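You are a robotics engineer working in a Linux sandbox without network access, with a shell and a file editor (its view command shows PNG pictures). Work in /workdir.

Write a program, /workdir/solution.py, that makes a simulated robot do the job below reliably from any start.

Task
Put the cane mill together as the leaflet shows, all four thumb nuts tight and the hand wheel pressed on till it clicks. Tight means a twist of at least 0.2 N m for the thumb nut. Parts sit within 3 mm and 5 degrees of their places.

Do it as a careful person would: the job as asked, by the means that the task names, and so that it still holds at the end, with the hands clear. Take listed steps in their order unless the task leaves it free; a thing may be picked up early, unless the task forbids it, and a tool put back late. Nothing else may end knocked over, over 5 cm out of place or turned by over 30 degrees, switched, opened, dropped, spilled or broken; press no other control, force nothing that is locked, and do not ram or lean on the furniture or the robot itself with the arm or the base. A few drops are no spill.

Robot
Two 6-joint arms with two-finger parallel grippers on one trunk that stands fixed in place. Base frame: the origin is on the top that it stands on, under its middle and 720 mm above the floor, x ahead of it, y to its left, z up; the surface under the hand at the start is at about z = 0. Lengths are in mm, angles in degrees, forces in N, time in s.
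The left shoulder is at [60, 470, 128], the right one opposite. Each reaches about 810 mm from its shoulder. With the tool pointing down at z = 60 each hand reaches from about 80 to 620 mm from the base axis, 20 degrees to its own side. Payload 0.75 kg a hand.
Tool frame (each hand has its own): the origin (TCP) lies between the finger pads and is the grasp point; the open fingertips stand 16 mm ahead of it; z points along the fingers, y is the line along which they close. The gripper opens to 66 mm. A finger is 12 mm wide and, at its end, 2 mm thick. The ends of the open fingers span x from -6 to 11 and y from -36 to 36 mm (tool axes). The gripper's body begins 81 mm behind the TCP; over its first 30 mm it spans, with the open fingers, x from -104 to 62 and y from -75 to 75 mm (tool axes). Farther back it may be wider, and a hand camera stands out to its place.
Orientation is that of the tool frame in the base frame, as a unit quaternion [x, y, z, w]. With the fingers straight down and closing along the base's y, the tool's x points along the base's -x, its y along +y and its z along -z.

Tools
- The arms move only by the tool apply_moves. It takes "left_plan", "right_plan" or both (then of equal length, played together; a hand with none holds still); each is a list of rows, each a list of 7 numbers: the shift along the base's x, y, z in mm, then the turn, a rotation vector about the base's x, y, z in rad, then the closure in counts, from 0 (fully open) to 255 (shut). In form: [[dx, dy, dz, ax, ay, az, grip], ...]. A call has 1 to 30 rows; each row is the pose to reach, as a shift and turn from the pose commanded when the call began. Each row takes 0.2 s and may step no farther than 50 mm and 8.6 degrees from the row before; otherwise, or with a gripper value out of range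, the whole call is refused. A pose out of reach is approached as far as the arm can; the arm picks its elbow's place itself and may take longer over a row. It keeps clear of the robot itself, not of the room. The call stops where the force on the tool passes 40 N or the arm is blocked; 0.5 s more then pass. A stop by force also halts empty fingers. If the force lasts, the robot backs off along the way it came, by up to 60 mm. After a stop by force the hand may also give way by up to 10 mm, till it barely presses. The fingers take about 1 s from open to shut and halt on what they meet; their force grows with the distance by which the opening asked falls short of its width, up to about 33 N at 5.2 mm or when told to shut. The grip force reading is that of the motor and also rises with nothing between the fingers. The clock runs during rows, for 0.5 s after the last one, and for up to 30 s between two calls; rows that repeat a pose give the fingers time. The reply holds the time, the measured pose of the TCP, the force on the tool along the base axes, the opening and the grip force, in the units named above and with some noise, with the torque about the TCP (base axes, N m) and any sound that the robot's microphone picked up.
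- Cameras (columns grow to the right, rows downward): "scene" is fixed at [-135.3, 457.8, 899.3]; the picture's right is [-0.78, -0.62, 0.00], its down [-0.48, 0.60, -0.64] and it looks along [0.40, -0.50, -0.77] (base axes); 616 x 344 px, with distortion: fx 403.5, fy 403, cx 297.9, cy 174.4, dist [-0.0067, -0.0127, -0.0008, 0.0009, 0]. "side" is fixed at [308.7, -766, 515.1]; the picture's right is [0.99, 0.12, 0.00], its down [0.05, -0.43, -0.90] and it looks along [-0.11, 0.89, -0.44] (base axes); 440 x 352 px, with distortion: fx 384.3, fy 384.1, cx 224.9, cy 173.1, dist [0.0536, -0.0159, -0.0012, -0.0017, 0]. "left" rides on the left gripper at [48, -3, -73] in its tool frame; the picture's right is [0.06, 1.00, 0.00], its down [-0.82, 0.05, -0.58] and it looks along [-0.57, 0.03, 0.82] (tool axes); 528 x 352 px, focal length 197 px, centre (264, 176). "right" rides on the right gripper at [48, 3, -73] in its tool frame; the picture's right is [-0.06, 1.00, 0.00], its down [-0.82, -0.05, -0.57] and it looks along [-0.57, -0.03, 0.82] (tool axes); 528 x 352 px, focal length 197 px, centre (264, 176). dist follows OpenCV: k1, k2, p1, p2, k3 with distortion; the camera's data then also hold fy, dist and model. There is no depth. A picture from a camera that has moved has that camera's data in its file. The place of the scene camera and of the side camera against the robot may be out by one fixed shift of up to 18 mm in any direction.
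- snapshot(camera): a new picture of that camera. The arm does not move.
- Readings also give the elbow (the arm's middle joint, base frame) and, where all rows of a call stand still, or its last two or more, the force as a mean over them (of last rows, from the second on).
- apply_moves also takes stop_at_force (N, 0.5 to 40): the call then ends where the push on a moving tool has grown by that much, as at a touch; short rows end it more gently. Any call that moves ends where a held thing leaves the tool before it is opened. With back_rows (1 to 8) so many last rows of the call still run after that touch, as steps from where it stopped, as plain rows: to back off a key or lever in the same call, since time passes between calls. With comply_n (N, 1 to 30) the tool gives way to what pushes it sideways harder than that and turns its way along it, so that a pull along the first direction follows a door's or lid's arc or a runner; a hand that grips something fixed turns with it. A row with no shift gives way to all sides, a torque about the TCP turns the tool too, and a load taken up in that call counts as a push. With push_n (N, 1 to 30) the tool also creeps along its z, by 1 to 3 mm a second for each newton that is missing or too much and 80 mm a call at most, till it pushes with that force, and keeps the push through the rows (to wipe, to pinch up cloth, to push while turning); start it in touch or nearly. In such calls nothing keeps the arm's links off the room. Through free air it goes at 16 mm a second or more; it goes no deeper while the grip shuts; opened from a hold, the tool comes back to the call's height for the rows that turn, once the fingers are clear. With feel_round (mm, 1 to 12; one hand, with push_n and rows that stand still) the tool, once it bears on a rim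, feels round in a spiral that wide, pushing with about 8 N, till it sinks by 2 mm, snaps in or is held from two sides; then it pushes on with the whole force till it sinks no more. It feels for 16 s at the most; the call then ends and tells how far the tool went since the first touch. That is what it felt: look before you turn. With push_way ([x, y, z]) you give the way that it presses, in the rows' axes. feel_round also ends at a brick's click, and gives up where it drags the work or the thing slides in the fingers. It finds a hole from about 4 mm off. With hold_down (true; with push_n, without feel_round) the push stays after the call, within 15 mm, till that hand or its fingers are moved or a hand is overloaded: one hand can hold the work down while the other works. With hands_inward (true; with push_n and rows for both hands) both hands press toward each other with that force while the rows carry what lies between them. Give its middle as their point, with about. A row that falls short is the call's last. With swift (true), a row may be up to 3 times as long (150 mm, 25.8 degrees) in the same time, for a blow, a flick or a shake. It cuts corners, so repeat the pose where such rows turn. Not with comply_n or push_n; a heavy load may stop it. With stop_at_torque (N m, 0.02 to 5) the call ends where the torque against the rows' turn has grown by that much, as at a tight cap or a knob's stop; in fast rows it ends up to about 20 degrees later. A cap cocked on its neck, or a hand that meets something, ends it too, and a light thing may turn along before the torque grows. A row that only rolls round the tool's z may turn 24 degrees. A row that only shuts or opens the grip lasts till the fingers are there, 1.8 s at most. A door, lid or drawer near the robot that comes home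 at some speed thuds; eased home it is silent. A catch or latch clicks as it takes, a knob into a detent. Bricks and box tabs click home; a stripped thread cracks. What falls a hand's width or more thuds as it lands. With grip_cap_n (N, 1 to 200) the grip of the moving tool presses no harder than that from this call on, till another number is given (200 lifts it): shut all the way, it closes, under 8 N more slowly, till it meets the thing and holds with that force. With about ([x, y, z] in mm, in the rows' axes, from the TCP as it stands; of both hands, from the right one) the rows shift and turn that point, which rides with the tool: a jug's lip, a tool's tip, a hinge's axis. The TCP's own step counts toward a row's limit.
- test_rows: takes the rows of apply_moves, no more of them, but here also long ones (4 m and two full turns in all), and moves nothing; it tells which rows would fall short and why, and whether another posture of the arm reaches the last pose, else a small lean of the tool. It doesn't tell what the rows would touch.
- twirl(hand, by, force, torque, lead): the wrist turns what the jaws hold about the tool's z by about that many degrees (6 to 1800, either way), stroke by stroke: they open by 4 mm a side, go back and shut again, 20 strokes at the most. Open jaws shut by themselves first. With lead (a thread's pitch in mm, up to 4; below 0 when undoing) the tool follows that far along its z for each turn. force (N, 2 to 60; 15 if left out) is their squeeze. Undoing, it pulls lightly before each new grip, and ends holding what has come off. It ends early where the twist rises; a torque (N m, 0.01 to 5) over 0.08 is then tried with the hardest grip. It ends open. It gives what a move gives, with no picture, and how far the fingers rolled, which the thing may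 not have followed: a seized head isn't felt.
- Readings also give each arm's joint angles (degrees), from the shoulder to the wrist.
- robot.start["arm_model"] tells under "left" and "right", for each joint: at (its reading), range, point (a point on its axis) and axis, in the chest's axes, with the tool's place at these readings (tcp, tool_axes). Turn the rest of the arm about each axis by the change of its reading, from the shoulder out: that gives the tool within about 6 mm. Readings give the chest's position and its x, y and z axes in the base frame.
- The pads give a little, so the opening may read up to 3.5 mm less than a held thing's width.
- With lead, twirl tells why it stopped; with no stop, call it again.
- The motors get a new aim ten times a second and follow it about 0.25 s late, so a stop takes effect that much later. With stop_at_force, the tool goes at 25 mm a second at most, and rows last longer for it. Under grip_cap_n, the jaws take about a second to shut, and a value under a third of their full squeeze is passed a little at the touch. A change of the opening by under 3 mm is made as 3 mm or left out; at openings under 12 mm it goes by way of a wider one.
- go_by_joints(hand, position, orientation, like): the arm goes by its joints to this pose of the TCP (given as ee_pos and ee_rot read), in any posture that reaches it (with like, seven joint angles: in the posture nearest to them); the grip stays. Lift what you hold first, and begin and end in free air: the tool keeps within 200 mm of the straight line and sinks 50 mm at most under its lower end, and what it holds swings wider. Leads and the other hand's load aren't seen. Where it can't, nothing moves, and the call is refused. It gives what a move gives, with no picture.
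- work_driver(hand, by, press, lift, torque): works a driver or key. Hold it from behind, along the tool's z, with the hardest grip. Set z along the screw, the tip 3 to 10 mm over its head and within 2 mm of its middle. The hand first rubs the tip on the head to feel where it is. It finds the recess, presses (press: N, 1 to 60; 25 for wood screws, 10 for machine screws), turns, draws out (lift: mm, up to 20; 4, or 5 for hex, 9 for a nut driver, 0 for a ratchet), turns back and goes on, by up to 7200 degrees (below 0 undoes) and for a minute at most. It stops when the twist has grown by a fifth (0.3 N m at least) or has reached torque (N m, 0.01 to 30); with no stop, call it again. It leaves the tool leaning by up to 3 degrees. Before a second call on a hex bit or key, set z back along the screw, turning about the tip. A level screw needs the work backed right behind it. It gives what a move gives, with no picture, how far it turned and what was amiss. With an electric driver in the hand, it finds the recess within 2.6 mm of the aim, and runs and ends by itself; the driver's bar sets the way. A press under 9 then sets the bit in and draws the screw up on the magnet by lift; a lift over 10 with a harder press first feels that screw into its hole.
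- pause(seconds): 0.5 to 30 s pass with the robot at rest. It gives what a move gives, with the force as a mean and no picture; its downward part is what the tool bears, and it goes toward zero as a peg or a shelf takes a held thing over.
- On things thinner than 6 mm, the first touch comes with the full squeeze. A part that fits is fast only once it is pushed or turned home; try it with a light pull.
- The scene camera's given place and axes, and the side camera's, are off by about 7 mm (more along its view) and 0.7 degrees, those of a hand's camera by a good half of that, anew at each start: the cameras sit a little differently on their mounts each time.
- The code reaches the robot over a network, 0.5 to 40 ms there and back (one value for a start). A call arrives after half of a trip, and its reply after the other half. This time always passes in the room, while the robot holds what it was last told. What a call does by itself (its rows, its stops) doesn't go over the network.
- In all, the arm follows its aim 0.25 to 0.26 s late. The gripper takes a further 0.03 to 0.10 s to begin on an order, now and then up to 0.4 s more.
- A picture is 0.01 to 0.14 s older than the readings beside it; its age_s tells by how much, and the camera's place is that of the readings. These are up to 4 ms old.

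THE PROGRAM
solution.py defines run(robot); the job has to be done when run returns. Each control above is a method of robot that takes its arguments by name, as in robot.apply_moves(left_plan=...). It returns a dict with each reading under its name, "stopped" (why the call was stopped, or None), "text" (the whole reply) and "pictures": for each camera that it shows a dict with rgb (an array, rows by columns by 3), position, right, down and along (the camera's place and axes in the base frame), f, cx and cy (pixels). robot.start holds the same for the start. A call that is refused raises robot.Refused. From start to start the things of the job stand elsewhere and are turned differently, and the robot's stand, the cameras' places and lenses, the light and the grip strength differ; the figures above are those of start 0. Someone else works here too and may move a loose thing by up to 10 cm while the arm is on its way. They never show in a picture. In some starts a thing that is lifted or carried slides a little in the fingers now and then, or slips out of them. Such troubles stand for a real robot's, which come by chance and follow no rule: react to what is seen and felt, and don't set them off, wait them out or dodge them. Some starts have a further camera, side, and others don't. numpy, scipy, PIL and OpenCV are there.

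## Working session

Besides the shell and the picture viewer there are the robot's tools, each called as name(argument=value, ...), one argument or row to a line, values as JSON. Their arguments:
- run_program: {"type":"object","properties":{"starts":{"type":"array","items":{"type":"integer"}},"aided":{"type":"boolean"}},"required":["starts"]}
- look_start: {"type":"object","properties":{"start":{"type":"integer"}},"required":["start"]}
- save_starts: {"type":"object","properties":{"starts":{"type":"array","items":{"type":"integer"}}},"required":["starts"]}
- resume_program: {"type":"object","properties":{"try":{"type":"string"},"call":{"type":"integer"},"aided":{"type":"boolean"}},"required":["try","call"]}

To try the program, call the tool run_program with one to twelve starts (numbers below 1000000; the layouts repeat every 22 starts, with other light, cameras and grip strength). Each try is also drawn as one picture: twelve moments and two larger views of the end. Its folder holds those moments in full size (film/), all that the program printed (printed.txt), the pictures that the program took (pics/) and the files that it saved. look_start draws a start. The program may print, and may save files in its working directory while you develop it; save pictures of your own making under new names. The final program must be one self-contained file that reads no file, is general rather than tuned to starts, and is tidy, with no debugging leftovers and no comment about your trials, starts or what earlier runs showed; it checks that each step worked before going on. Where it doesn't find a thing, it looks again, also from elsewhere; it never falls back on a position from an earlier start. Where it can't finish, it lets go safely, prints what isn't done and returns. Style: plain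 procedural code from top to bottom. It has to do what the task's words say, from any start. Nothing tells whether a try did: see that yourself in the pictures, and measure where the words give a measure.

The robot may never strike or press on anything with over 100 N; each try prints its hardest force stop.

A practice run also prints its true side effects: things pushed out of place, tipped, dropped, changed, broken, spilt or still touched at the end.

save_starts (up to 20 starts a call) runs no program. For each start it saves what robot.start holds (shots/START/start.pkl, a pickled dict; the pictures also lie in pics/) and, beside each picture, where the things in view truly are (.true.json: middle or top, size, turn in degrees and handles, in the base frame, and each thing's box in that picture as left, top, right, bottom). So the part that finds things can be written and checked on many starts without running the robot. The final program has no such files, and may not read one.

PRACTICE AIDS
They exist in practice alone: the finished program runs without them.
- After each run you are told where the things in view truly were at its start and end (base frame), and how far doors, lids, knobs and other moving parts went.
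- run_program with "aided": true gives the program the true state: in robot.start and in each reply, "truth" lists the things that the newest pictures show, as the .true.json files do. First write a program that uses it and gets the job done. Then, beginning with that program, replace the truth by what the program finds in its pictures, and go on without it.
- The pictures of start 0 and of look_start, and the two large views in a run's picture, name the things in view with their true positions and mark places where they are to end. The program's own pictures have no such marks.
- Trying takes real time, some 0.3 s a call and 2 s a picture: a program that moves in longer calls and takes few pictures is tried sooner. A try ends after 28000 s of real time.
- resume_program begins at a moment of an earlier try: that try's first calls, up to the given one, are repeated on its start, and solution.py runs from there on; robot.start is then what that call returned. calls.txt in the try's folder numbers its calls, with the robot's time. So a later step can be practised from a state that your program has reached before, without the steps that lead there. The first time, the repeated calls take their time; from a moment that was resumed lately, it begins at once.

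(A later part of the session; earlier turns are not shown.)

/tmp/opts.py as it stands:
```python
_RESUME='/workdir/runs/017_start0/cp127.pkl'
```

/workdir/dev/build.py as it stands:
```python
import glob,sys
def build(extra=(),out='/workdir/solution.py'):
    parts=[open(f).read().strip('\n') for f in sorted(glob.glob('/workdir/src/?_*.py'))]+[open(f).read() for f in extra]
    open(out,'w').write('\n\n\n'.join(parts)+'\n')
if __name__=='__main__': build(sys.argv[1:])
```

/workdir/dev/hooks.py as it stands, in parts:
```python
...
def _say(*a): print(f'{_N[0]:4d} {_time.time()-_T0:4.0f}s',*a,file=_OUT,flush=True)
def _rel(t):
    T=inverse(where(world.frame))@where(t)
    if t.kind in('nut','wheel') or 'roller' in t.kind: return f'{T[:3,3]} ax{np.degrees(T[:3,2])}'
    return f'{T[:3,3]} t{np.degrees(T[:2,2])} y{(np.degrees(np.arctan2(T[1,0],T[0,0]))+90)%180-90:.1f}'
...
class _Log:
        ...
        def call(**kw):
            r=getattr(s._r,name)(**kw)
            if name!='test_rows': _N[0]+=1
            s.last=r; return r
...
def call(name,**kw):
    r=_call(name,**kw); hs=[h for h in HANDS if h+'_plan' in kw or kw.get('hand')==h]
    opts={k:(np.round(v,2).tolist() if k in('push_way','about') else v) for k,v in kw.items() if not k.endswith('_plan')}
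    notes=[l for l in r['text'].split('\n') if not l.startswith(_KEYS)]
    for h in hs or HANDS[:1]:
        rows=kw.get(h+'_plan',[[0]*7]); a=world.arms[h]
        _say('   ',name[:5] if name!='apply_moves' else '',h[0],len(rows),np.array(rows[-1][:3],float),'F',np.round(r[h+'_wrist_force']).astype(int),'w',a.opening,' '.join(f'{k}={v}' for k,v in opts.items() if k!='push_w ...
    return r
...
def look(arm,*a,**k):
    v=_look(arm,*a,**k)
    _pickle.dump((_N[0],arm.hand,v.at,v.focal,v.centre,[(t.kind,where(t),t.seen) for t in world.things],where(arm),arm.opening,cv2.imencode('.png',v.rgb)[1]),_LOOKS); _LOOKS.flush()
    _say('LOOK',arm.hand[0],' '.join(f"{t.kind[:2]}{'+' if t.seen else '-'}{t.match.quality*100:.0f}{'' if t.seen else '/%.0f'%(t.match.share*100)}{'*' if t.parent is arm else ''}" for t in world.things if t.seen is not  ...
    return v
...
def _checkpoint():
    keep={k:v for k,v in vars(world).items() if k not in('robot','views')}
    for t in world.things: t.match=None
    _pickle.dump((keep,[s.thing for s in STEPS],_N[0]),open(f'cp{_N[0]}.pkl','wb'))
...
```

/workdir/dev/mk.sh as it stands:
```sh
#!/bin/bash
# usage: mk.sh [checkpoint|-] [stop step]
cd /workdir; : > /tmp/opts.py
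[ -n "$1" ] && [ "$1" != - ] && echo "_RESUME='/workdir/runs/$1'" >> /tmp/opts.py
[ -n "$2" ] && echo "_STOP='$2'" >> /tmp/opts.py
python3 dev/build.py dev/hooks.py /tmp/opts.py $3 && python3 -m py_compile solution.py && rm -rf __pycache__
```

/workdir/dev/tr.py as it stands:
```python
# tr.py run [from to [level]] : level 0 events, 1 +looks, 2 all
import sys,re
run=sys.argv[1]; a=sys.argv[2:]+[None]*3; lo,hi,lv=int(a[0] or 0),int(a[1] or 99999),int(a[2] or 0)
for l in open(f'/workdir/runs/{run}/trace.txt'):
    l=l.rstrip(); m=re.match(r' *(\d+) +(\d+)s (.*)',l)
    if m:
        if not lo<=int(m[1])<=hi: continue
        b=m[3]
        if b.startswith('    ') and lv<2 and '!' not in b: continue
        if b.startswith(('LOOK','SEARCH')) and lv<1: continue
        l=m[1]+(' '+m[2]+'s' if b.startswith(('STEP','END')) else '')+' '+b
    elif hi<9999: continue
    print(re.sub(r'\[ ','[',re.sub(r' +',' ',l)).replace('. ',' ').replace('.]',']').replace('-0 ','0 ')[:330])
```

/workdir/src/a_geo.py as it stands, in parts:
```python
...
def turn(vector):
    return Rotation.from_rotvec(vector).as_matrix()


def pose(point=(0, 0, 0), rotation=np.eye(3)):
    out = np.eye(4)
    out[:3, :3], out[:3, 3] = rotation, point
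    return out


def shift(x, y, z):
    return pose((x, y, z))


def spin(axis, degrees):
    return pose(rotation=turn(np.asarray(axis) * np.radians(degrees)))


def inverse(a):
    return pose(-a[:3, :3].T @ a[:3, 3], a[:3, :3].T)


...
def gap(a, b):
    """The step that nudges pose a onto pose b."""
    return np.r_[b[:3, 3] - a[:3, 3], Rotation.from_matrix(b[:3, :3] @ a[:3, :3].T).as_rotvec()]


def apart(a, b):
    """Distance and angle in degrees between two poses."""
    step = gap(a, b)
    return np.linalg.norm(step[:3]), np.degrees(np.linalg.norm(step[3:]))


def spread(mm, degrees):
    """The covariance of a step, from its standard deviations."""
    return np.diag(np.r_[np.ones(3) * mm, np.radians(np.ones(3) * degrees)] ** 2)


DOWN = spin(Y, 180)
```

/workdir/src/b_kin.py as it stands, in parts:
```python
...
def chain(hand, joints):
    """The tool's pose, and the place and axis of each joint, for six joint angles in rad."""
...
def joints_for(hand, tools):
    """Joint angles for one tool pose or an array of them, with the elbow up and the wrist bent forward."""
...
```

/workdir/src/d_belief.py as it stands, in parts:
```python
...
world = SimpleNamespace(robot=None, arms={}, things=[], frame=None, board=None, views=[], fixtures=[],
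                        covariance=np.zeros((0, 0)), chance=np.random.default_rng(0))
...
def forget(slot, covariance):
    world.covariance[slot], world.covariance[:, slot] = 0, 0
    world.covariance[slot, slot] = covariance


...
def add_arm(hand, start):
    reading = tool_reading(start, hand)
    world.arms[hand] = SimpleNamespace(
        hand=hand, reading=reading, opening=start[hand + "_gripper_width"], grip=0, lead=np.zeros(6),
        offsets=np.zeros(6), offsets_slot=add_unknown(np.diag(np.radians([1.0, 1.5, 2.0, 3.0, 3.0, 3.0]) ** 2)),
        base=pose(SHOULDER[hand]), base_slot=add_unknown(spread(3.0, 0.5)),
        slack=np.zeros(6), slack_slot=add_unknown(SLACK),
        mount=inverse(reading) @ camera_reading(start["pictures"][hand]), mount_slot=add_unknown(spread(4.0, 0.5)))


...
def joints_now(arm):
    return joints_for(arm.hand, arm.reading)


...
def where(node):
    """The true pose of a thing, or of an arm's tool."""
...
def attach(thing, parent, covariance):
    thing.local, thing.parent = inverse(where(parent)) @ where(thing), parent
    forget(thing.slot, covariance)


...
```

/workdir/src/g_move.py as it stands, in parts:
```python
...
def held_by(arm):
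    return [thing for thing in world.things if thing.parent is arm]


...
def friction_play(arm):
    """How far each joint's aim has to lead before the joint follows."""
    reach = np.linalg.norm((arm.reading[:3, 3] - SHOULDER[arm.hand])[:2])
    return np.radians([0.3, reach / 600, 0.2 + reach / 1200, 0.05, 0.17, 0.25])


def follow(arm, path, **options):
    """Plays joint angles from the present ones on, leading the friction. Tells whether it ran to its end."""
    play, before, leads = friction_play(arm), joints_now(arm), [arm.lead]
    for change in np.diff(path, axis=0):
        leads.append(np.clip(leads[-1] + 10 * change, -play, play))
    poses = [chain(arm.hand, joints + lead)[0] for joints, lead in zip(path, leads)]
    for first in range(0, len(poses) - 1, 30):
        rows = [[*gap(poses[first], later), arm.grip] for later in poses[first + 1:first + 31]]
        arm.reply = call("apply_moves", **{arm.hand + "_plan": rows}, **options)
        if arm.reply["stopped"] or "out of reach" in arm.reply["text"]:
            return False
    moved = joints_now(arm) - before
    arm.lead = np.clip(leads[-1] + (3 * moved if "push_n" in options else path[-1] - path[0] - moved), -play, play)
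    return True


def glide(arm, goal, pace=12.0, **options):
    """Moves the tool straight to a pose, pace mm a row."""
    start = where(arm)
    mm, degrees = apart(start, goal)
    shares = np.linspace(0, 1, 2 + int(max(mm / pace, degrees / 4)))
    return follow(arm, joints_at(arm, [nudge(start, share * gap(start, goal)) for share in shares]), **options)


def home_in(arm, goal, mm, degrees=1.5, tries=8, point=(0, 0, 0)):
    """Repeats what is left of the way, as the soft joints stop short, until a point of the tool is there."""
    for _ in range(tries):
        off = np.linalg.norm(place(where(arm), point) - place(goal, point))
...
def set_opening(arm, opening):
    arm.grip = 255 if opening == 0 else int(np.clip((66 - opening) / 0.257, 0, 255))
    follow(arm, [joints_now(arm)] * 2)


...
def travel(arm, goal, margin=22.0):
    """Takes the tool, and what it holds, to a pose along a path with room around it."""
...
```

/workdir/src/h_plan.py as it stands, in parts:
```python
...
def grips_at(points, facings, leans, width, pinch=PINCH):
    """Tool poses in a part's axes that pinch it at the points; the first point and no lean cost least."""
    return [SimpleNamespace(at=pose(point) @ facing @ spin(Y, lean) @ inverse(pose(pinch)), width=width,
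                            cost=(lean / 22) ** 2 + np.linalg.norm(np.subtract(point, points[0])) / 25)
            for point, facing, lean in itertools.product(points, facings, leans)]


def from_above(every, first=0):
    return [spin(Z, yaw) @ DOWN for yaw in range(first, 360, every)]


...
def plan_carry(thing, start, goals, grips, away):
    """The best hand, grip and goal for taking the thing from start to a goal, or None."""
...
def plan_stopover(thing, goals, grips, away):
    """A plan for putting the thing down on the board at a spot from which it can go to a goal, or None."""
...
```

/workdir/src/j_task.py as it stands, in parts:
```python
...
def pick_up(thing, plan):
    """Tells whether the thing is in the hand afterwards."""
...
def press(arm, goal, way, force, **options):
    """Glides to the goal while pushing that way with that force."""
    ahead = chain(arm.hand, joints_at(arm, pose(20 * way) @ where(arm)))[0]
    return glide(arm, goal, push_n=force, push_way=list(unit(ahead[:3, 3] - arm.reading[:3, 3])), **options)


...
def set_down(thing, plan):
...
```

View /tmp/m.png

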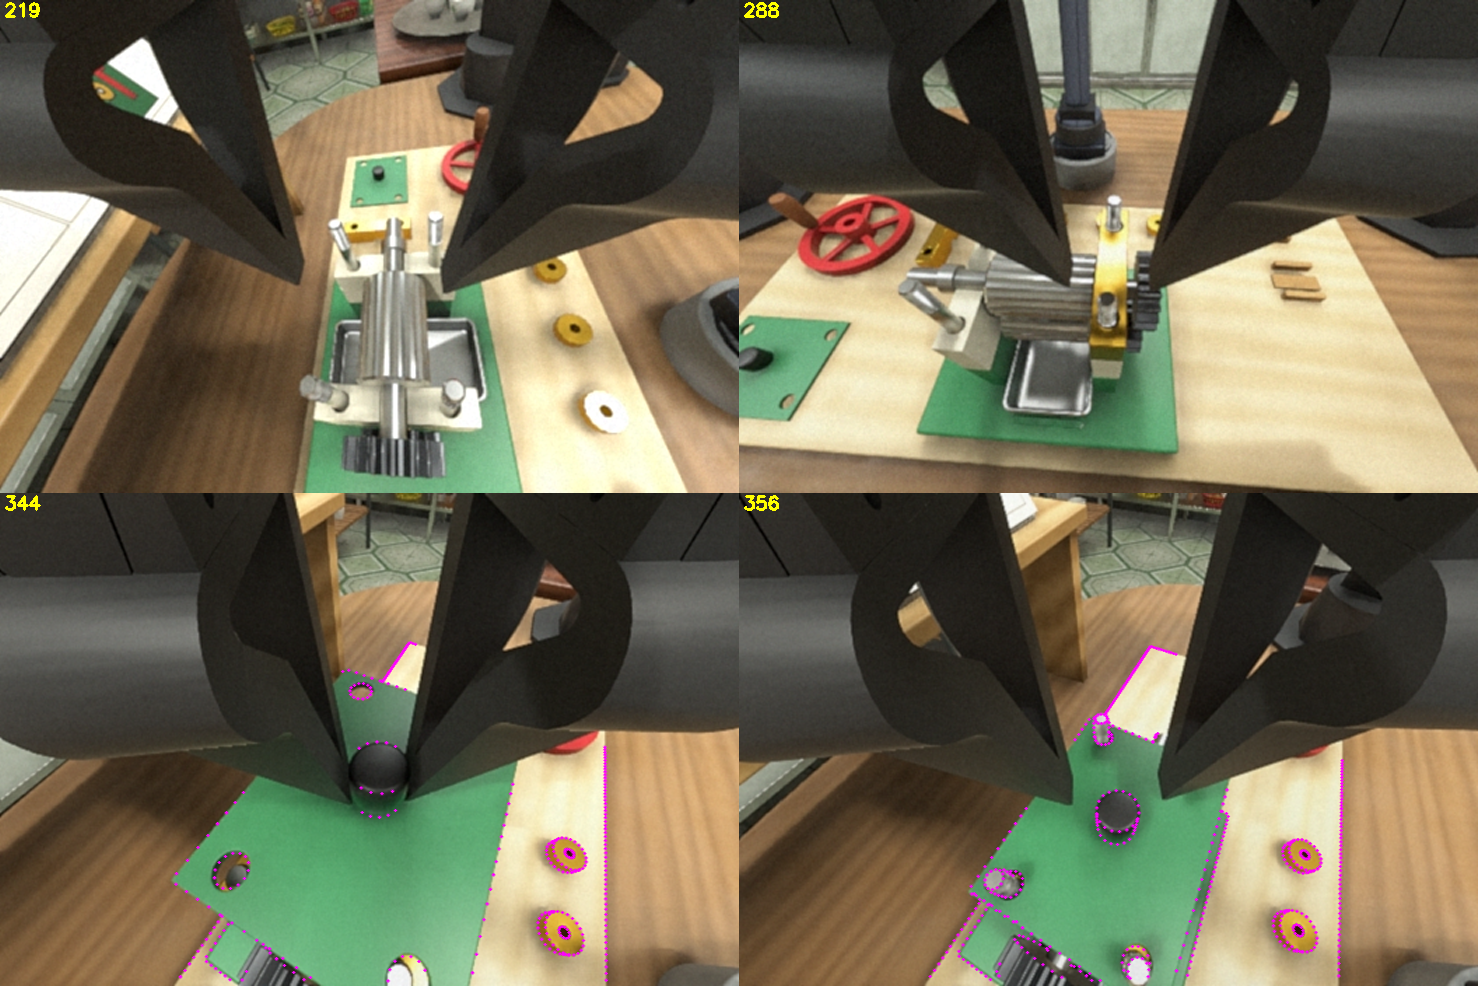

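```bash
cd /workdir && python3 dev/tr.py 020_start0 252 268 2; cat > /tmp/x3.py <<'E'
def assemble():
    frame=where(world.frame); x,y=-27,40
    seats=[shift(x,y,144.2)@spin(Z,a) for a in range(0,360,20)]; goals=[frame@s for s in seats]; away=32*Z
    grips=grips_at([(0,0,9)],from_above(20),(0,),25.7,(0,0,10))
    thing=min((t for t in world.things if t.kind=='nut' and t.parent is None),key=lambda t:apart(where(t),goals[0])[0])
    plan=plan_carry(thing,where(thing),goals,grips,away)
    if plan is None:
        plan=plan_stopover(thing,goals,grips,away); pick_up(thing,plan); set_down(thing,plan)
        plan=plan_carry(thing,where(thing),goals,grips,away)
    seat,arm=inverse(frame)@plan.goal,plan.arm
    pick_up(thing,plan)
    def over(height): return where(world.frame) @ shift(0, 0, height) @ seat @ inverse(thing.local)
    def height(): return (inverse(where(world.frame)) @ where(thing))[2, 3] - seat[2, 3]
    travel(arm,over(33)); look(arm); home_in(arm,over(25),2); look(arm)
    for i in range(7): press(arm,over(max(height()-3,15)),-Z,4)
    look(arm); _checkpoint()
    for by in (180,360,720):
        r=call('twirl',hand=arm.hand,by=by,force=15,torque=0.3,lead=1.25); _say('J',r[arm.hand+'_joint angles'],r['clock'])
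        attach(thing,world.frame,spread([1.5,1.5,3],3)); look(arm); _say('NUT',_rel(thing),'tool',(inverse(where(world.frame))@where(arm))[:3,3])
E
dev/mk.sh 020_start0/cp358.pkl "" /tmp/x3.py
```

```text
252 r 30 [45.9 -529.9 150.6] F [2 2 3] w 27.7 [226.4 -351.8 262.1]
253 r 2 [-16.8 -27.3 -10.1] F [3 2 3] w 27.7 [210.7 -376.7 254.1]
254 l 1 [0.9 -0.6 1 ] F [-1 -1 0] w 36.3 [207.3 382.6 241.4]
255 l 14 [-28.6 -212 -153.7] F [-1 2 2] w 36.3 [182.4 170.7 85.3]
256 LOOK l fr+68 bo+82 sa+50 sh-42/0
257 l 3 [-2.1 6.6 -33.5] F [0 0 3] w 36.3 [179.6 175.3 55.9]
258 LOOK l fr+59 sa+50
259 l 2 [2.8 2.8 -13.2] F [0 -1 3] w 36.3 [179.9 175.3 41.7]
260 l 1 [0.8 0.3 -8.1] F [0 -2 3] w 36.3 [180.6 176.5 33.7]
261 l 1 [0.3 -8.8 9.8] F [1 0 -3] w 36.3 [182.5 174.4 33.9]
262 l 1 [-1.8 1 1.2] F [2 -2 -4] w 36.3 [182.1 173.9 36.2]
263 l 1 [-2.3 3.6 -6.9] F [-1 3 1] w 36.3 [179.6 175 36.5]
264 l 1 [1.6 3.4 -3 ] F [-1 -2 2] w 36.3 [179.3 176.2 33.8]
265 l 1 [3 -4.4 3.7] F [-2 4 0] w 36.3 [180.6 175.3 35 ]
266 l 1 [0 0 0] F [-3 5 0] w 15.5 [181.1 175.1 35.2]
267 l 5 [0.7 -0.7 55.8] F [-1 0 -6] w 15.5 sa[-90.1 155.5 43.9] t[-0.1 -0.3] y-60.2
268 LOOK l fr-48/100 bo+83 sa+80* sa[-87.8 150.6 47.2] t[0.1 -0.2] y-60.2
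268 PICK_UP 8.6s True saddle left cost 4.6 grip 0.8 z[0 0 -57.3] goal [272.2 41.1 138.8] slip [-5.8 -0.2 -3.5 0.1 -0.1 0.4]
```

resume_program(
  try="020_start0",
  call=358,
)

```text
start 0: the program ran to its end; ended at 641 s after 62 calls; force stops 0; side effects: mill nut1 is still touched; picture: runs/021_start0/film.png
truly, at the start (base frame, mm): cane mill frame middle [266.0, -3.0, 93.0], turned -94.0 degrees; short roller middle [127.0, 234.0, 35.0], turned -4.0 degrees; long roller middle [201.0, 227.0, 35.0], turned -4.0 degrees; juice pan middle [307.0, 155.0, 24.0], turned -94.0 degrees; nylon block middle [321.0, 284.0, 33.0], turned -94.0 degrees; brass saddle middle [286.0, -157.0, 24.0], turned -94.0 degrees; nylon block middle [317.0, 229.0, 33.0], turned -94.0 degrees; brass saddle middle [152.0, -148.0, 24.0], turned -94.0 degrees; mill cover middle [283.0, -260.0, 23.0], turned -94.0 degrees; thumb nut middle [131.0, 96.0, 20.0], turned -94.0 degrees; thumb nut middle [127.0, 36.0, 20.0], turned -94.0 degrees; thumb nut middle [123.0, -24.0, 20.0], turned -94.0 degrees; thumb nut middle [119.0, -84.0, 20.0], turned -94.0 degrees; hand wheel middle [140.0, -252.0, 41.0], turned -94.0 degrees; cane mill leaflet middle [497.0, 23.0, 333.0], turned -88.0 degrees; cane mill board middle [222.0, 0.0, 12.0], turned -94.0 degrees
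truly, at the end (base frame, mm): cane mill frame middle [267.0, -3.0, 93.0], turned -94.0 degrees; short roller middle [267.0, 2.0, 86.0], turned -4.0 degrees; long roller middle [266.0, -8.0, 128.0], turned -4.0 degrees; juice pan middle [267.0, -2.0, 44.0], turned -93.0 degrees; nylon block middle [269.0, 38.0, 108.0], turned -94.0 degrees; brass saddle middle [269.0, 38.0, 141.0], turned -94.0 degrees; nylon block middle [263.0, -42.0, 108.0], turned -94.0 degrees; brass saddle middle [263.0, -42.0, 141.0], turned -94.0 degrees; mill cover middle [266.0, -4.0, 164.0], turned -94.0 degrees; thumb nut middle [131.0, 96.0, 20.0], turned -94.0 degrees; thumb nut middle [242.0, 39.0, 172.0], turned 155.0 degrees; thumb nut middle [123.0, -24.0, 20.0], turned -94.0 degrees; thumb nut middle [119.0, -83.0, 20.0], turned -94.0 degrees; hand wheel middle [140.0, -252.0, 41.0], turned -94.0 degrees; cane mill board middle [222.0, 0.0, 12.0], turned -94.0 degrees; cane mill leaflet middle [497.0, 23.0, 333.0], turned -88.0 degrees
```

```bash
cd /workdir && R=$(ls runs | tail -1); echo $R; ls runs/$R/*.pkl; python3 dev/tr.py $R; python3 dev/tr.py $R 400 999 2 | tail -24
```

```text
021_start0
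runs/021_start0/cp414.pkl
runs/021_start0/cp420.pkl
runs/021_start0/looks.pkl
358 PLAN_STOPOVER 40.7s left cost 14.3 grip 0.5 z[-12.7 -9.4 -55.1] goal [202.8 140 12 ]
373 PICK_UP 12.6s True nut left cost 14.3 grip 0.5 z[-12.7 -9.4 -55.1] goal [202.8 140 12 ] slip [-0.4 -0.1 -3.5 0.1 -5.4 -0.4]
388 LET_GO 3.8s nut True [-75.3 133.8 2.1] ax[-0.6 0.6 57.3] frame [270 0.7 11.8]
401 PICK_UP 7.3s True nut left cost 5.9 grip 0.0 z[0 0 -57.3] goal [245.2 42.4 156 ] slip [-0.8 0 0.3 0 1.1 0.1]
415 twirl l 1 [0 0 0] F [-3 6 -2] w 40.5 hand=left by=180 force=15 torque=0.3 lead=1.25 nu[-22.6 39.8 153.8] ax[-6 -0.5 57 ] ! fingers rolled: 180.0 | strokes: 2
415 J [67.7, 21.4, 0.0, 69.0, -1.9, 88.1, -113.0] 584.7
416 NUT [-25.6 40 153.4] ax[-3.4 0.4 57.2] tool [-23.7 39.5 172.3]
417 twirl l 1 [0 0 0] F [1 -1 -1] w 25.2 hand=left by=360 force=15 torque=0.3 lead=1.25 [246.7 38.3 182.9] ! the arm has no room for the strokes fingers rolled: 43.0 | strokes: 4 | stopped: the arm has no room for the strokes
417 J [68.2, 21.6, 0.0, 69.1, -2.3, 87.4, -174.9] 613.6
418 NUT [-26.8 39.7 152.9] ax[-0.6 -2.1 57.3] tool [-25.5 35.7 171.2]
419 twirl l 1 [0 0 0] F [2 -4 4] w 25.2 hand=left by=720 force=15 torque=0.3 lead=1.25 [246.8 37.5 182.2] ! the arm has no room for the strokes fingers rolled: 3.0 | strokes: 3 | stopped: the arm has no room for the strokes
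419 J [68.6, 21.5, 0.0, 69.5, -3.3, 87.0, -174.9] 640.8
420 NUT [-27.1 39.9 152.7] ax[0.5 -2.2 57.3] tool [-25.5 35.5 170.4]
420 249s END
404 l 1 [-0.9 5.3 -6 ] F [4 -9 1] w 25.6 nu[-25.7 37.2 162.8] ax[0.3 -0.7 57.3]
405 l 1 [-1.5 3.1 6.3] F [3 -9 2] w 25.6 nu[-26.8 39.6 168.9] ax[-0.1 0.3 57.3]
406 LOOK l fr+71 bo+83 co+70 nu+72* nu[-27.1 39.1 169.1] ax[0.2 0.3 57.3]
407 l 1 [-4.1 -1 -3.4] F [4 -9 2] w 25.6 push_n=4 nu[-31 38.5 164.3] ax[0 -0.2 57.3]
408 l 1 [8.3 3.1 -3 ] F [3 -9 4] w 25.6 push_n=4 nu[-30.5 37.9 162.7] ax[-0.3 0.8 57.3]
409 l 1 [5.7 -2.5 -9.4] F [-5 8 -3] w 25.6 push_n=4 nu[-27.2 40.3 156.6] ax[0.4 -0.3 57.3]
410 l 1 [-4.5 -1.2 14.9] F [0 -2 -2] w 25.6 push_n=4 nu[-27.1 40 156.6] ax[0.4 -0.4 57.3]
411 l 1 [-1.2 3.2 -0.3] F [3 -8 1] w 25.6 push_n=4 nu[-27 39.8 158.9] ax[-0.6 0.9 57.3]
412 l 1 [6.1 -2.6 -6.1] F [-6 8 -2] w 25.6 push_n=4 nu[-27.4 40 160.1] ax[-0.1 0 57.3]
413 l 1 [0 0.9 -4.2] F [-3 1 5] w 25.6 push_n=4 nu[-27.2 39.8 157.1] ax[0 0 57.3]
414 LOOK l fr+70 bo+82 co+70 nu+80* nu[-27.5 39.8 157.9] ax[0.2 0 57.3]
415 twirl l 1 [0 0 0] F [-3 6 -2] w 40.5 hand=left by=180 force=15 torque=0.3 lead=1.25 nu[-22.6 39.8 153.8] ax[-6 -0.5 57 ] ! fingers rolled: 180.0 | strokes: 2
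415 J [67.7, 21.4, 0.0, 69.0, -1.9, 88.1, -113.0] 584.7
416 LOOK l fr+74 bo+78 co+67 nu+76 nu+73 lo-62/25
416 NUT [-25.6 40 153.4] ax[-3.4 0.4 57.2] tool [-23.7 39.5 172.3]
417 twirl l 1 [0 0 0] F [1 -1 -1] w 25.2 hand=left by=360 force=15 torque=0.3 lead=1.25 [246.7 38.3 182.9] ! the arm has no room for the strokes fingers rolled: 43.0 | strokes: 4 | stopped: the arm has no room for the strokes
417 J [68.2, 21.6, 0.0, 69.1, -2.3, 87.4, -174.9] 613.6
418 LOOK l bo+80 co+70 nu+82 nu+75 nu+72
418 NUT [-26.8 39.7 152.9] ax[-0.6 -2.1 57.3] tool [-25.5 35.7 171.2]
419 twirl l 1 [0 0 0] F [2 -4 4] w 25.2 hand=left by=720 force=15 torque=0.3 lead=1.25 [246.8 37.5 182.2] ! the arm has no room for the strokes fingers rolled: 3.0 | strokes: 3 | stopped: the arm has no room for the strokes
419 J [68.6, 21.5, 0.0, 69.5, -3.3, 87.0, -174.9] 640.8
420 LOOK l bo+79 co+70 nu+80 nu+76 nu+74
420 NUT [-27.1 39.9 152.7] ax[0.5 -2.2 57.3] tool [-25.5 35.5 170.4]
420 249s END
```

```bash
cd /workdir && cat > /tmp/x3.py <<'E'
def assemble():
    arm=world.arms['left']; thing=held_by(arm)[0]
    def show(tag):
        T=inverse(where(world.frame))@where(arm); r=world.robot.last
        _say(tag,T[:3,3],np.degrees(T[:2,2]),'J',np.array(r['left_joint angles']),'mine',np.degrees(joints_now(arm))[5].round(),'M',r['left_moment'],'F',r['left_wrist_force'],'w',arm.opening)
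    world.robot.last=arm.reply; show('start')
    def roll(deg,dz=0,**o):
        n=int(abs(deg)/20)+1; ax=arm.reading[:3,2]
        arm.reply=call('apply_moves',left_plan=[[*(ax*dz*k/n),*(ax*np.radians(deg)*k/n),arm.grip] for k in range(1,n+1)],**o)
    axis=where(world.frame)@shift(-27,40,0)
    def centre(z):
        T=inverse(axis)@where(arm); yaw=np.degrees(np.arctan2(-T[1,0],-T[0,0]))
        home_in(arm,axis@shift(0,0,z+19)@spin(Z,yaw)@DOWN,1.2,1,tries=5)
    roll(90,2); show('rolled'); set_opening(arm,36); show('open')
    attach(thing,world.frame,spread([1.5,1.5,3],3)); look(arm); _say('NUT',_rel(thing))
    for i in range(5):
        roll(-200); show('back'); centre(thing.local[2,3]); show('centred'); set_opening(arm,0); show('shut'); roll(200,0.7); show('rolled'); set_opening(arm,36)
        forget(thing.slot,spread([1,1,2],2)); look(arm); _say('NUT',_rel(thing))
E
dev/mk.sh 021_start0/cp414.pkl "" /tmp/x3.py
```

```text
(no output)
```

resume_program(
  try="021_start0",
  call=414,
)

```text
start 0: the program ran to its end; ended at 631 s after 47 calls; force stops 0; side effects: none; picture: runs/022_start0/film.png
truly, at the start (base frame, mm): cane mill frame middle [266.0, -3.0, 93.0], turned -94.0 degrees; short roller middle [127.0, 234.0, 35.0], turned -4.0 degrees; long roller middle [201.0, 227.0, 35.0], turned -4.0 degrees; juice pan middle [307.0, 155.0, 24.0], turned -94.0 degrees; nylon block middle [321.0, 284.0, 33.0], turned -94.0 degrees; brass saddle middle [286.0, -157.0, 24.0], turned -94.0 degrees; nylon block middle [317.0, 229.0, 33.0], turned -94.0 degrees; brass saddle middle [152.0, -148.0, 24.0], turned -94.0 degrees; mill cover middle [283.0, -260.0, 23.0], turned -94.0 degrees; thumb nut middle [131.0, 96.0, 20.0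], turned -94.0 degrees; thumb nut middle [127.0, 36.0, 20.0], turned -94.0 degrees; thumb nut middle [123.0, -24.0, 20.0], turned -94.0 degrees; thumb nut middle [119.0, -84.0, 20.0], turned -94.0 degrees; hand wheel middle [140.0, -252.0, 41.0], turned -94.0 degrees; cane mill leaflet middle [497.0, 23.0, 333.0], turned -88.0 degrees; cane mill board middle [222.0, 0.0, 12.0], turned -94.0 degrees
truly, at the end (base frame, mm): cane mill frame middle [266.0, -3.0, 93.0], turned -94.0 degrees; short roller middle [267.0, 2.0, 86.0], turned -4.0 degrees; long roller middle [265.0, -7.0, 128.0], turned -4.0 degrees; juice pan middle [267.0, -2.0, 44.0], turned -93.0 degrees; nylon block middle [268.0, 38.0, 108.0], turned -94.0 degrees; brass saddle middle [269.0, 38.0, 141.0], turned -94.0 degrees; nylon block middle [263.0, -42.0, 108.0], turned -94.0 degrees; brass saddle middle [263.0, -42.0, 141.0], turned -94.0 degrees; mill cover middle [266.0, -4.0, 164.0], turned -94.0 degrees; thumb nut middle [131.0, 96.0, 20.0], turned -94.0 degrees; thumb nut middle [242.0, 39.0, 169.0], turned 102.0 degrees; thumb nut middle [123.0, -23.0, 20.0], turned -94.0 degrees; thumb nut middle [119.0, -83.0, 20.0], turned -94.0 degrees; hand wheel middle [140.0, -252.0, 41.0], turned -94.0 degrees; cane mill board middle [222.0, 0.0, 12.0], turned -94.0 degrees; cane mill leaflet middle [497.0, 23.0, 333.0], turned -88.0 degrees
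```

```bash
cd /workdir && R=$(ls runs | tail -1); echo $R; python3 dev/tr.py $R
```

```text
022_start0
414 start [-28.2 39.7 176.6] [2.8 0.1] J [68.1 20.6 0 69.6 -1.6 88 67 ] mine -67.0 M [0.25, 0.07, 0.11] F [-3.3, 0.7, 4.6] w 25.6
415 rolled [-27 42.2 173.7] [1.1 0.7] J [67.2 21.3 0 69.1 -0.4 89.1 -23.6] mine 24.0 M [-0.05, -0.03, 0.04] F [-5.7, 9.3, -0.7] w 24.4
416 open [-23.5 42.4 172.5] [1.2 0.4] J [66.8 21.4 0 69 -0.4 88.8 -24.1] mine 24.0 M [0.07, -0.05, 0.07] F [-2.8, 6.2, -1.5] w 36.3
417 NUT [-26.7 40.8 154.5] ax[-1.6 -1.4 57.3]
418 back [-22.7 41.2 170.1] [-0.5 2.7] J [66.6 23.9 0 65.5 0.1 92.5 174.6] mine -175.0 M [-0.02, -0.09, -0.05] F [-3.5, 8.5, -3.7] w 36.3
423 centred [-26.9 38.8 176.9] [0.3 -0.5] J [66.9 21.5 0 68.1 0.9 89.2 174.5] mine -175.0 M [-0.08, -0.04, 0.04] F [-0.1, -1.3, -2.5] w 36.3
424 shut [-26.7 39.1 178 ] [0.3 -0.5] J [66.9 21.4 0 67.9 0.9 89.4 174.5] mine -175.0 M [-0.06, -0.04, 0.05] F [0.0, -0.3, -2.0] w 24.1
425 rolled [-26.8 40.8 178.5] [-1.3 4.7] J [67.1 25.5 0 61.5 0 97.2 -24.3] mine 24.0 M [0.12, -0.05, 0.08] F [-3.4, 5.1, 0.1] w 23.9
427 NUT [-26.9 40.5 152.9] ax[-0.8 -1.6 57.3]
428 back [-27.3 37.4 187.3] [-2.7 6.6] J [67.2 28.6 0 55 0.4 103 173.8] mine -174.0 M [0.1, -0.02, -0.04] F [0.1, -1.8, 1.8] w 35.9
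431 centred [-27.6 39 172 ] [0.2 -0.3] J [66.9 21.6 0 68.8 0.9 88.6 173.4] mine -173.0 M [-0.03, 0.01, 0.03] F [-0.8, 2.0, -1.4] w 35.9
432 shut [-26.8 39.8 172.2] [0.3 -0.1] J [66.9 21.6 0 68.8 0.8 88.7 173.3] mine -173.0 M [-0.05, -0.06, 0.1] F [0.2, 3.8, -0.2] w 25.8
433 rolled [-26.8 40.3 172.3] [-0.4 3.3] J [67.3 24.1 0 64.9 -0.2 93.5 -25.8] mine 26.0 M [0.05, -0.12, 0.1] F [0.3, -1.5, 0.0] w 25.6
435 NUT [-27.7 40.4 152.5] ax[2.1 0 57.3]
436 back [-30.6 37.3 176.4] [-2 5.5] J [67.6 26.6 0 60.1 0.4 98.4 172.4] mine -172.0 M [0.1, -0.01, -0.09] F [-1.4, 3.4, -0.2] w 35.7
439 centred [-26 40.6 171.3] [-0.2 -0.2] J [66.6 21.7 0 68.8 1.2 88.9 171.4] mine -172.0 M [-0.04, 0.05, -0.06] F [-3.0, 6.5, -3.1] w 35.7
440 shut [-26.5 38.9 171.2] [0.2 -0.3] J [66.8 21.8 0 68.7 0.9 88.6 171.4] mine -172.0 M [-0.1, -0.07, -0.01] F [-2.5, 6.2, 0.4] w 24.8
441 rolled [-26.9 41.9 170.9] [-0.6 2.2] J [66.9 23.2 0 66.6 0.4 92 -27.5] mine 28.0 M [0.1, -0.13, 0.06] F [-2.4, 7.0, 1.1] w 24.1
443 NUT [-27.6 40.1 151.5] ax[1.9 0.4 57.3]
444 back [-30.8 37.1 170.2] [-1.6 4.3] J [67.6 25.7 0 62.8 0.6 95.5 171.2] mine -171.0 M [-0.05, -0.07, -0.06] F [-2.6, 5.8, -1.2] w 36.1
447 centred [-26.8 40.8 170.1] [-0.2 0.1] J [66.7 21.7 0 69 1.1 88.8 170.3] mine -170.0 M [-0.11, 0.04, -0.04] F [2.7, -4.4, -0.3] w 36.1
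448 shut [-27.1 40.7 169.5] [-0.1 0.2] J [66.8 21.6 0 69.2 1 88.6 170.3] mine -170.0 M [0.12, 0.14, -0.12] F [4.3, -8.9, 2.5] w 25.6
449 rolled [-27.1 37.2 169.8] [-0.7 2.7] J [67.2 24.4 0 64.9 0.4 92.9 -28.6] mine 29.0 M [-0.52, -0.22, 0.05] F [-0.5, 0.6, -5.7] w 24.1
451 NUT [-27.1 40.1 150.9] ax[0.8 1.1 57.3]
452 back [-31.6 40.4 176.7] [-2.6 6 ] J [67.4 26.5 0 60.3 0.7 99.1 169.9] mine -170.0 M [-0.08, -0.07, -0.07] F [-2.0, 5.2, -1.6] w 36.1
457 centred [-27.3 41.3 167.9] [0.1 0.2] J [66.8 21.6 0 69.6 0.8 88.4 169.3] mine -169.0 M [0.01, 0.03, -0.13] F [4.8, -8.6, 1.6] w 36.1
458 shut [-27.5 42.2 168 ] [-0.2 0.5] J [66.8 21.6 0 69.6 0.8 88.7 169.3] mine -169.0 M [0.08, -0.03, -0.09] F [2.6, -6.4, -0.4] w 25.8
459 rolled [-26.7 41.4 168 ] [-1.1 3.5] J [66.9 24.3 0 65.4 0.4 93.3 -29.4] mine 29.0 M [-0.35, -0.13, 0.1] F [-1.6, 2.6, -3.5] w 24.1
461 NUT [-27.1 40.2 150.4] ax[0 0.2 57.3]
461 82s END
```

```bash
cd /workdir && python3 - <<'E'
p='src/g_move.py'; s=open(p).read()
old=s[s.index('def follow('):s.index('def glide(')]
new='''def follow(arm, path, **options):
    """Plays joint angles from the present ones on, leading the friction. Tells whether it ran to its end."""
    play, before, leads = friction_play(arm), joints_now(arm), [arm.lead]
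    for change in np.diff(path, axis=0):
        leads.append(np.clip(leads[-1] + 10 * change, -play, play))
    aim = pose(chain(arm.hand, path[0] + arm.lead)[0][:3, 3], arm.aimed)
    sag = joints_for(arm.hand, aim) - path[0] - arm.lead
    aims = [aim] + [chain(arm.hand, joints)[0] for joints in (path + sag + leads)[1:]]
    for first in range(0, len(aims) - 1, 30):
        rows = [[*gap(aims[first], later), arm.grip] for later in aims[first + 1:first + 31]]
        arm.reply = call("apply_moves", **{arm.hand + "_plan": rows}, **options)
        if arm.reply["stopped"] or "out of reach" in arm.reply["text"]:
            arm.aimed, arm.lead = arm.reading[:3, :3], np.zeros(6)
            return False
    arm.aimed, moved = aims[-1][:3, :3], joints_now(arm) - before
    arm.lead = np.clip(leads[-1] + (3 * moved if "push_n" in options else path[-1] - path[0] - moved), -play, play)
    return True


def aim_afresh(arm):
    """Commands the present pose outright, so that the rows that follow start from a known one."""
    arm.aimed, arm.lead = arm.reading[:3, :3], np.zeros(6)
    call("go_by_joints", hand=arm.hand, position=list(arm.reading[:3, 3]), like=arm.reply[arm.hand + "_joint angles"],
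         orientation=list(Rotation.from_matrix(arm.aimed).as_quat()))


'''
s=s.replace(old,new).replace("follow(arm, [joints_now(arm)] * 2)","follow(arm, np.array([joints_now(arm)] * 2))")
open(p,'w').write(s)
p='src/d_belief.py'; s=open(p).read()
s=s.replace("grip=0, lead=np.zeros(6),\n","grip=0,\n        aimed=reading[:3, :3], lead=np.zeros(6), reply=start,\n"); open(p,'w').write(s)
E
cat > /tmp/x3.py <<'E'
def assemble():
    arm=world.arms['left']; thing=held_by(arm)[0]; arm.aimed=arm.reading[:3,:3]
    def show(tag):
        T=inverse(where(world.frame))@where(arm); r=world.robot.last
        _say(tag,T[:3,3],np.degrees(T[:2,2]),'q6',np.degrees(joints_now(arm))[5].round(),'Mz',r['left_moment'][2],'w',arm.opening,r['left_finger_force'])
    def roll(deg,dz=0,rate=20,**o):
        n=int(abs(deg)/rate)+1; ax=arm.aimed[:,2]
        arm.reply=call('apply_moves',left_plan=[[*(ax*dz*k/n),*(ax*np.radians(deg)*k/n),arm.grip] for k in range(1,n+1)],**o)
        arm.aimed=turn(ax*np.radians(deg))@arm.aimed; return not arm.reply['stopped']
    axis=where(world.frame)@shift(-27,40,0)
    def centre(z):
        T=inverse(axis)@where(arm); yaw=np.degrees(np.arctan2(-T[1,0],-T[0,0]))
        home_in(arm,axis@shift(0,0,z+19)@spin(Z,yaw)@DOWN,1.5,1.5,tries=5)
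    roll(90,2); set_opening(arm,38)
    attach(thing,world.frame,spread([1.5,1.5,3],3)); look(arm); centre(190-19)
    aim_afresh(arm); show('fresh'); roll(-180); show('back'); roll(180); show('forth'); centre(thing.local[2,3]); roll(120)
    for i in range(14):
        roll(-280)
        if i<3: show('back')
        centre(thing.local[2,3]); set_opening(arm,0); done=not roll(280,1.0,stop_at_torque=0.15); show('rolled')
        if done: _checkpoint(); break
        set_opening(arm,38)
        forget(thing.slot,spread([1,1,1.5],2)); look(arm); _say('NUT',_rel(thing))
E
dev/mk.sh 021_start0/cp414.pkl "" /tmp/x3.py
```

```text
(no output)
```

resume_program(
  try="021_start0",
  call=414,
)

```text
start 0: the program ran to its end; ended at 686 s after 77 calls; force stops 0; side effects: mill nut1 is still touched; picture: runs/023_start0/film.png
truly, at the start (base frame, mm): cane mill frame middle [266.0, -3.0, 93.0], turned -94.0 degrees; short roller middle [127.0, 234.0, 35.0], turned -4.0 degrees; long roller middle [201.0, 227.0, 35.0], turned -4.0 degrees; juice pan middle [307.0, 155.0, 24.0], turned -94.0 degrees; nylon block middle [321.0, 284.0, 33.0], turned -94.0 degrees; brass saddle middle [286.0, -157.0, 24.0], turned -94.0 degrees; nylon block middle [317.0, 229.0, 33.0], turned -94.0 degrees; brass saddle middle [152.0, -148.0, 24.0], turned -94.0 degrees; mill cover middle [283.0, -260.0, 23.0], turned -94.0 degrees; thumb nut middle [131.0, 96.0, 20.0], turned -94.0 degrees; thumb nut middle [127.0, 36.0, 20.0], turned -94.0 degrees; thumb nut middle [123.0, -24.0, 20.0], turned -94.0 degrees; thumb nut middle [119.0, -84.0, 20.0], turned -94.0 degrees; hand wheel middle [140.0, -252.0, 41.0], turned -94.0 degrees; cane mill leaflet middle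 [497.0, 23.0, 333.0], turned -88.0 degrees; cane mill board middle [222.0, 0.0, 12.0], turned -94.0 degrees
truly, at the end (base frame, mm): cane mill frame middle [267.0, -3.0, 93.0], turned -94.0 degrees; short roller middle [267.0, 2.0, 86.0], turned -4.0 degrees; long roller middle [266.0, -8.0, 128.0], turned -4.0 degrees; juice pan middle [267.0, -2.0, 44.0], turned -93.0 degrees; nylon block middle [268.0, 38.0, 108.0], turned -94.0 degrees; brass saddle middle [269.0, 38.0, 141.0], turned -94.0 degrees; nylon block middle [263.0, -42.0, 108.0], turned -94.0 degrees; brass saddle middle [263.0, -42.0, 141.0], turned -94.0 degrees; mill cover middle [266.0, -4.0, 164.0], turned -94.0 degrees; thumb nut middle [131.0, 96.0, 20.0], turned -94.0 degrees; thumb nut middle [242.0, 39.0, 165.0], turned -59.0 degrees; thumb nut middle [123.0, -24.0, 20.0], turned -94.0 degrees; thumb nut middle [119.0, -83.0, 20.0], turned -94.0 degrees; hand wheel middle [140.0, -252.0, 41.0], turned -94.0 degrees; cane mill board middle [222.0, 0.0, 12.0], turned -94.0 degrees; cane mill leaflet middle [497.0, 23.0, 333.0], turned -88.0 degrees
```

```bash
cd /workdir && R=$(ls runs | tail -1); echo $R; python3 dev/tr.py $R
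```

```text
023_start0
423 fresh [-28.7 40.1 183.2] [-0.4 1 ] q6 24.0 Mz 0.02 w 38.4 0.2
424 back [-28.7 40.1 180.8] [-0.4 0.9] q6 -156.0 Mz -0.08 w 38.4 0.0
425 forth [-29.5 40 180.2] [-0.5 0.9] q6 23.0 Mz 0.02 w 38.4 0.1
429 back [-24.8 39.9 176.5] [0.3 -0.3] q6 -135.0 Mz -0.06 w 38.4 0.1
434 rolled [-24.7 39.3 173.6] [0.1 -0.3] q6 144.0 Mz 0.07 w 24.6 32.8
436 NUT [-26.6 39.7 152.5] ax[1.1 0.2 57.3]
437 back [-25.4 40 174.8] [-0.1 -0.2] q6 -134.0 Mz -0.08 w 38.4 0.1
443 rolled [-26.6 40.1 169.6] [0.2 -0.3] q6 145.0 Mz 0.08 w 23.9 32.8
445 NUT [-26.5 39.5 151.7] ax[1.7 0.1 57.3]
446 back [-28.1 41.1 169.2] [0 0.2] q6 -134.0 Mz -0.03 w 38.0 0.1
451 rolled [-26 39.7 171.9] [-0.3 -0.5] q6 146.0 Mz 0.08 w 24.1 32.8
453 NUT [-26.6 39.8 150.7] ax[1.2 -0.8 57.3]
460 rolled [-25.6 39.3 171 ] [0 -0.4] q6 146.0 Mz 0.1 w 24.1 32.7
462 NUT [-26.6 39.8 149.7] ax[1.2 -0.7 57.3]
469 rolled [-25.3 38.9 169.1] [0.3 -0.5] q6 146.0 Mz 0.09 w 24.1 32.5
471 NUT [-26.6 39.9 149 ] ax[1.5 -1.4 57.3]
478 rolled [-25.7 39.3 167.6] [0.3 -0.8] q6 147.0 Mz 0.06 w 24.1 32.7
480 NUT [-26.5 39.9 147.8] ax[1 -0.8 57.3]
483 rolled [-26.6 40 166.4] [0.1 -0.6] q6 147.0 Mz 0.1 w 24.1 32.8
485 NUT [-26.6 40.1 146.7] ax[1 -1.5 57.3]
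491 l 15 [0 0 -1] F [2 -1 2] w 24.1 stop_at_torque=0.15 [248.9 43.1 176.7] ! stopped in row 14 (left hand): the torque grew by the amount asked; the commanded pose is now the measured one stopped in row 14 (left hand): the torque grew by the amount asked; the commanded pose is now the measured one
491 rolled [-23.6 41.2 164.8] [0.5 -0.4] q6 102.0 Mz -0.28 w 24.1 32.9
491 93s END
```

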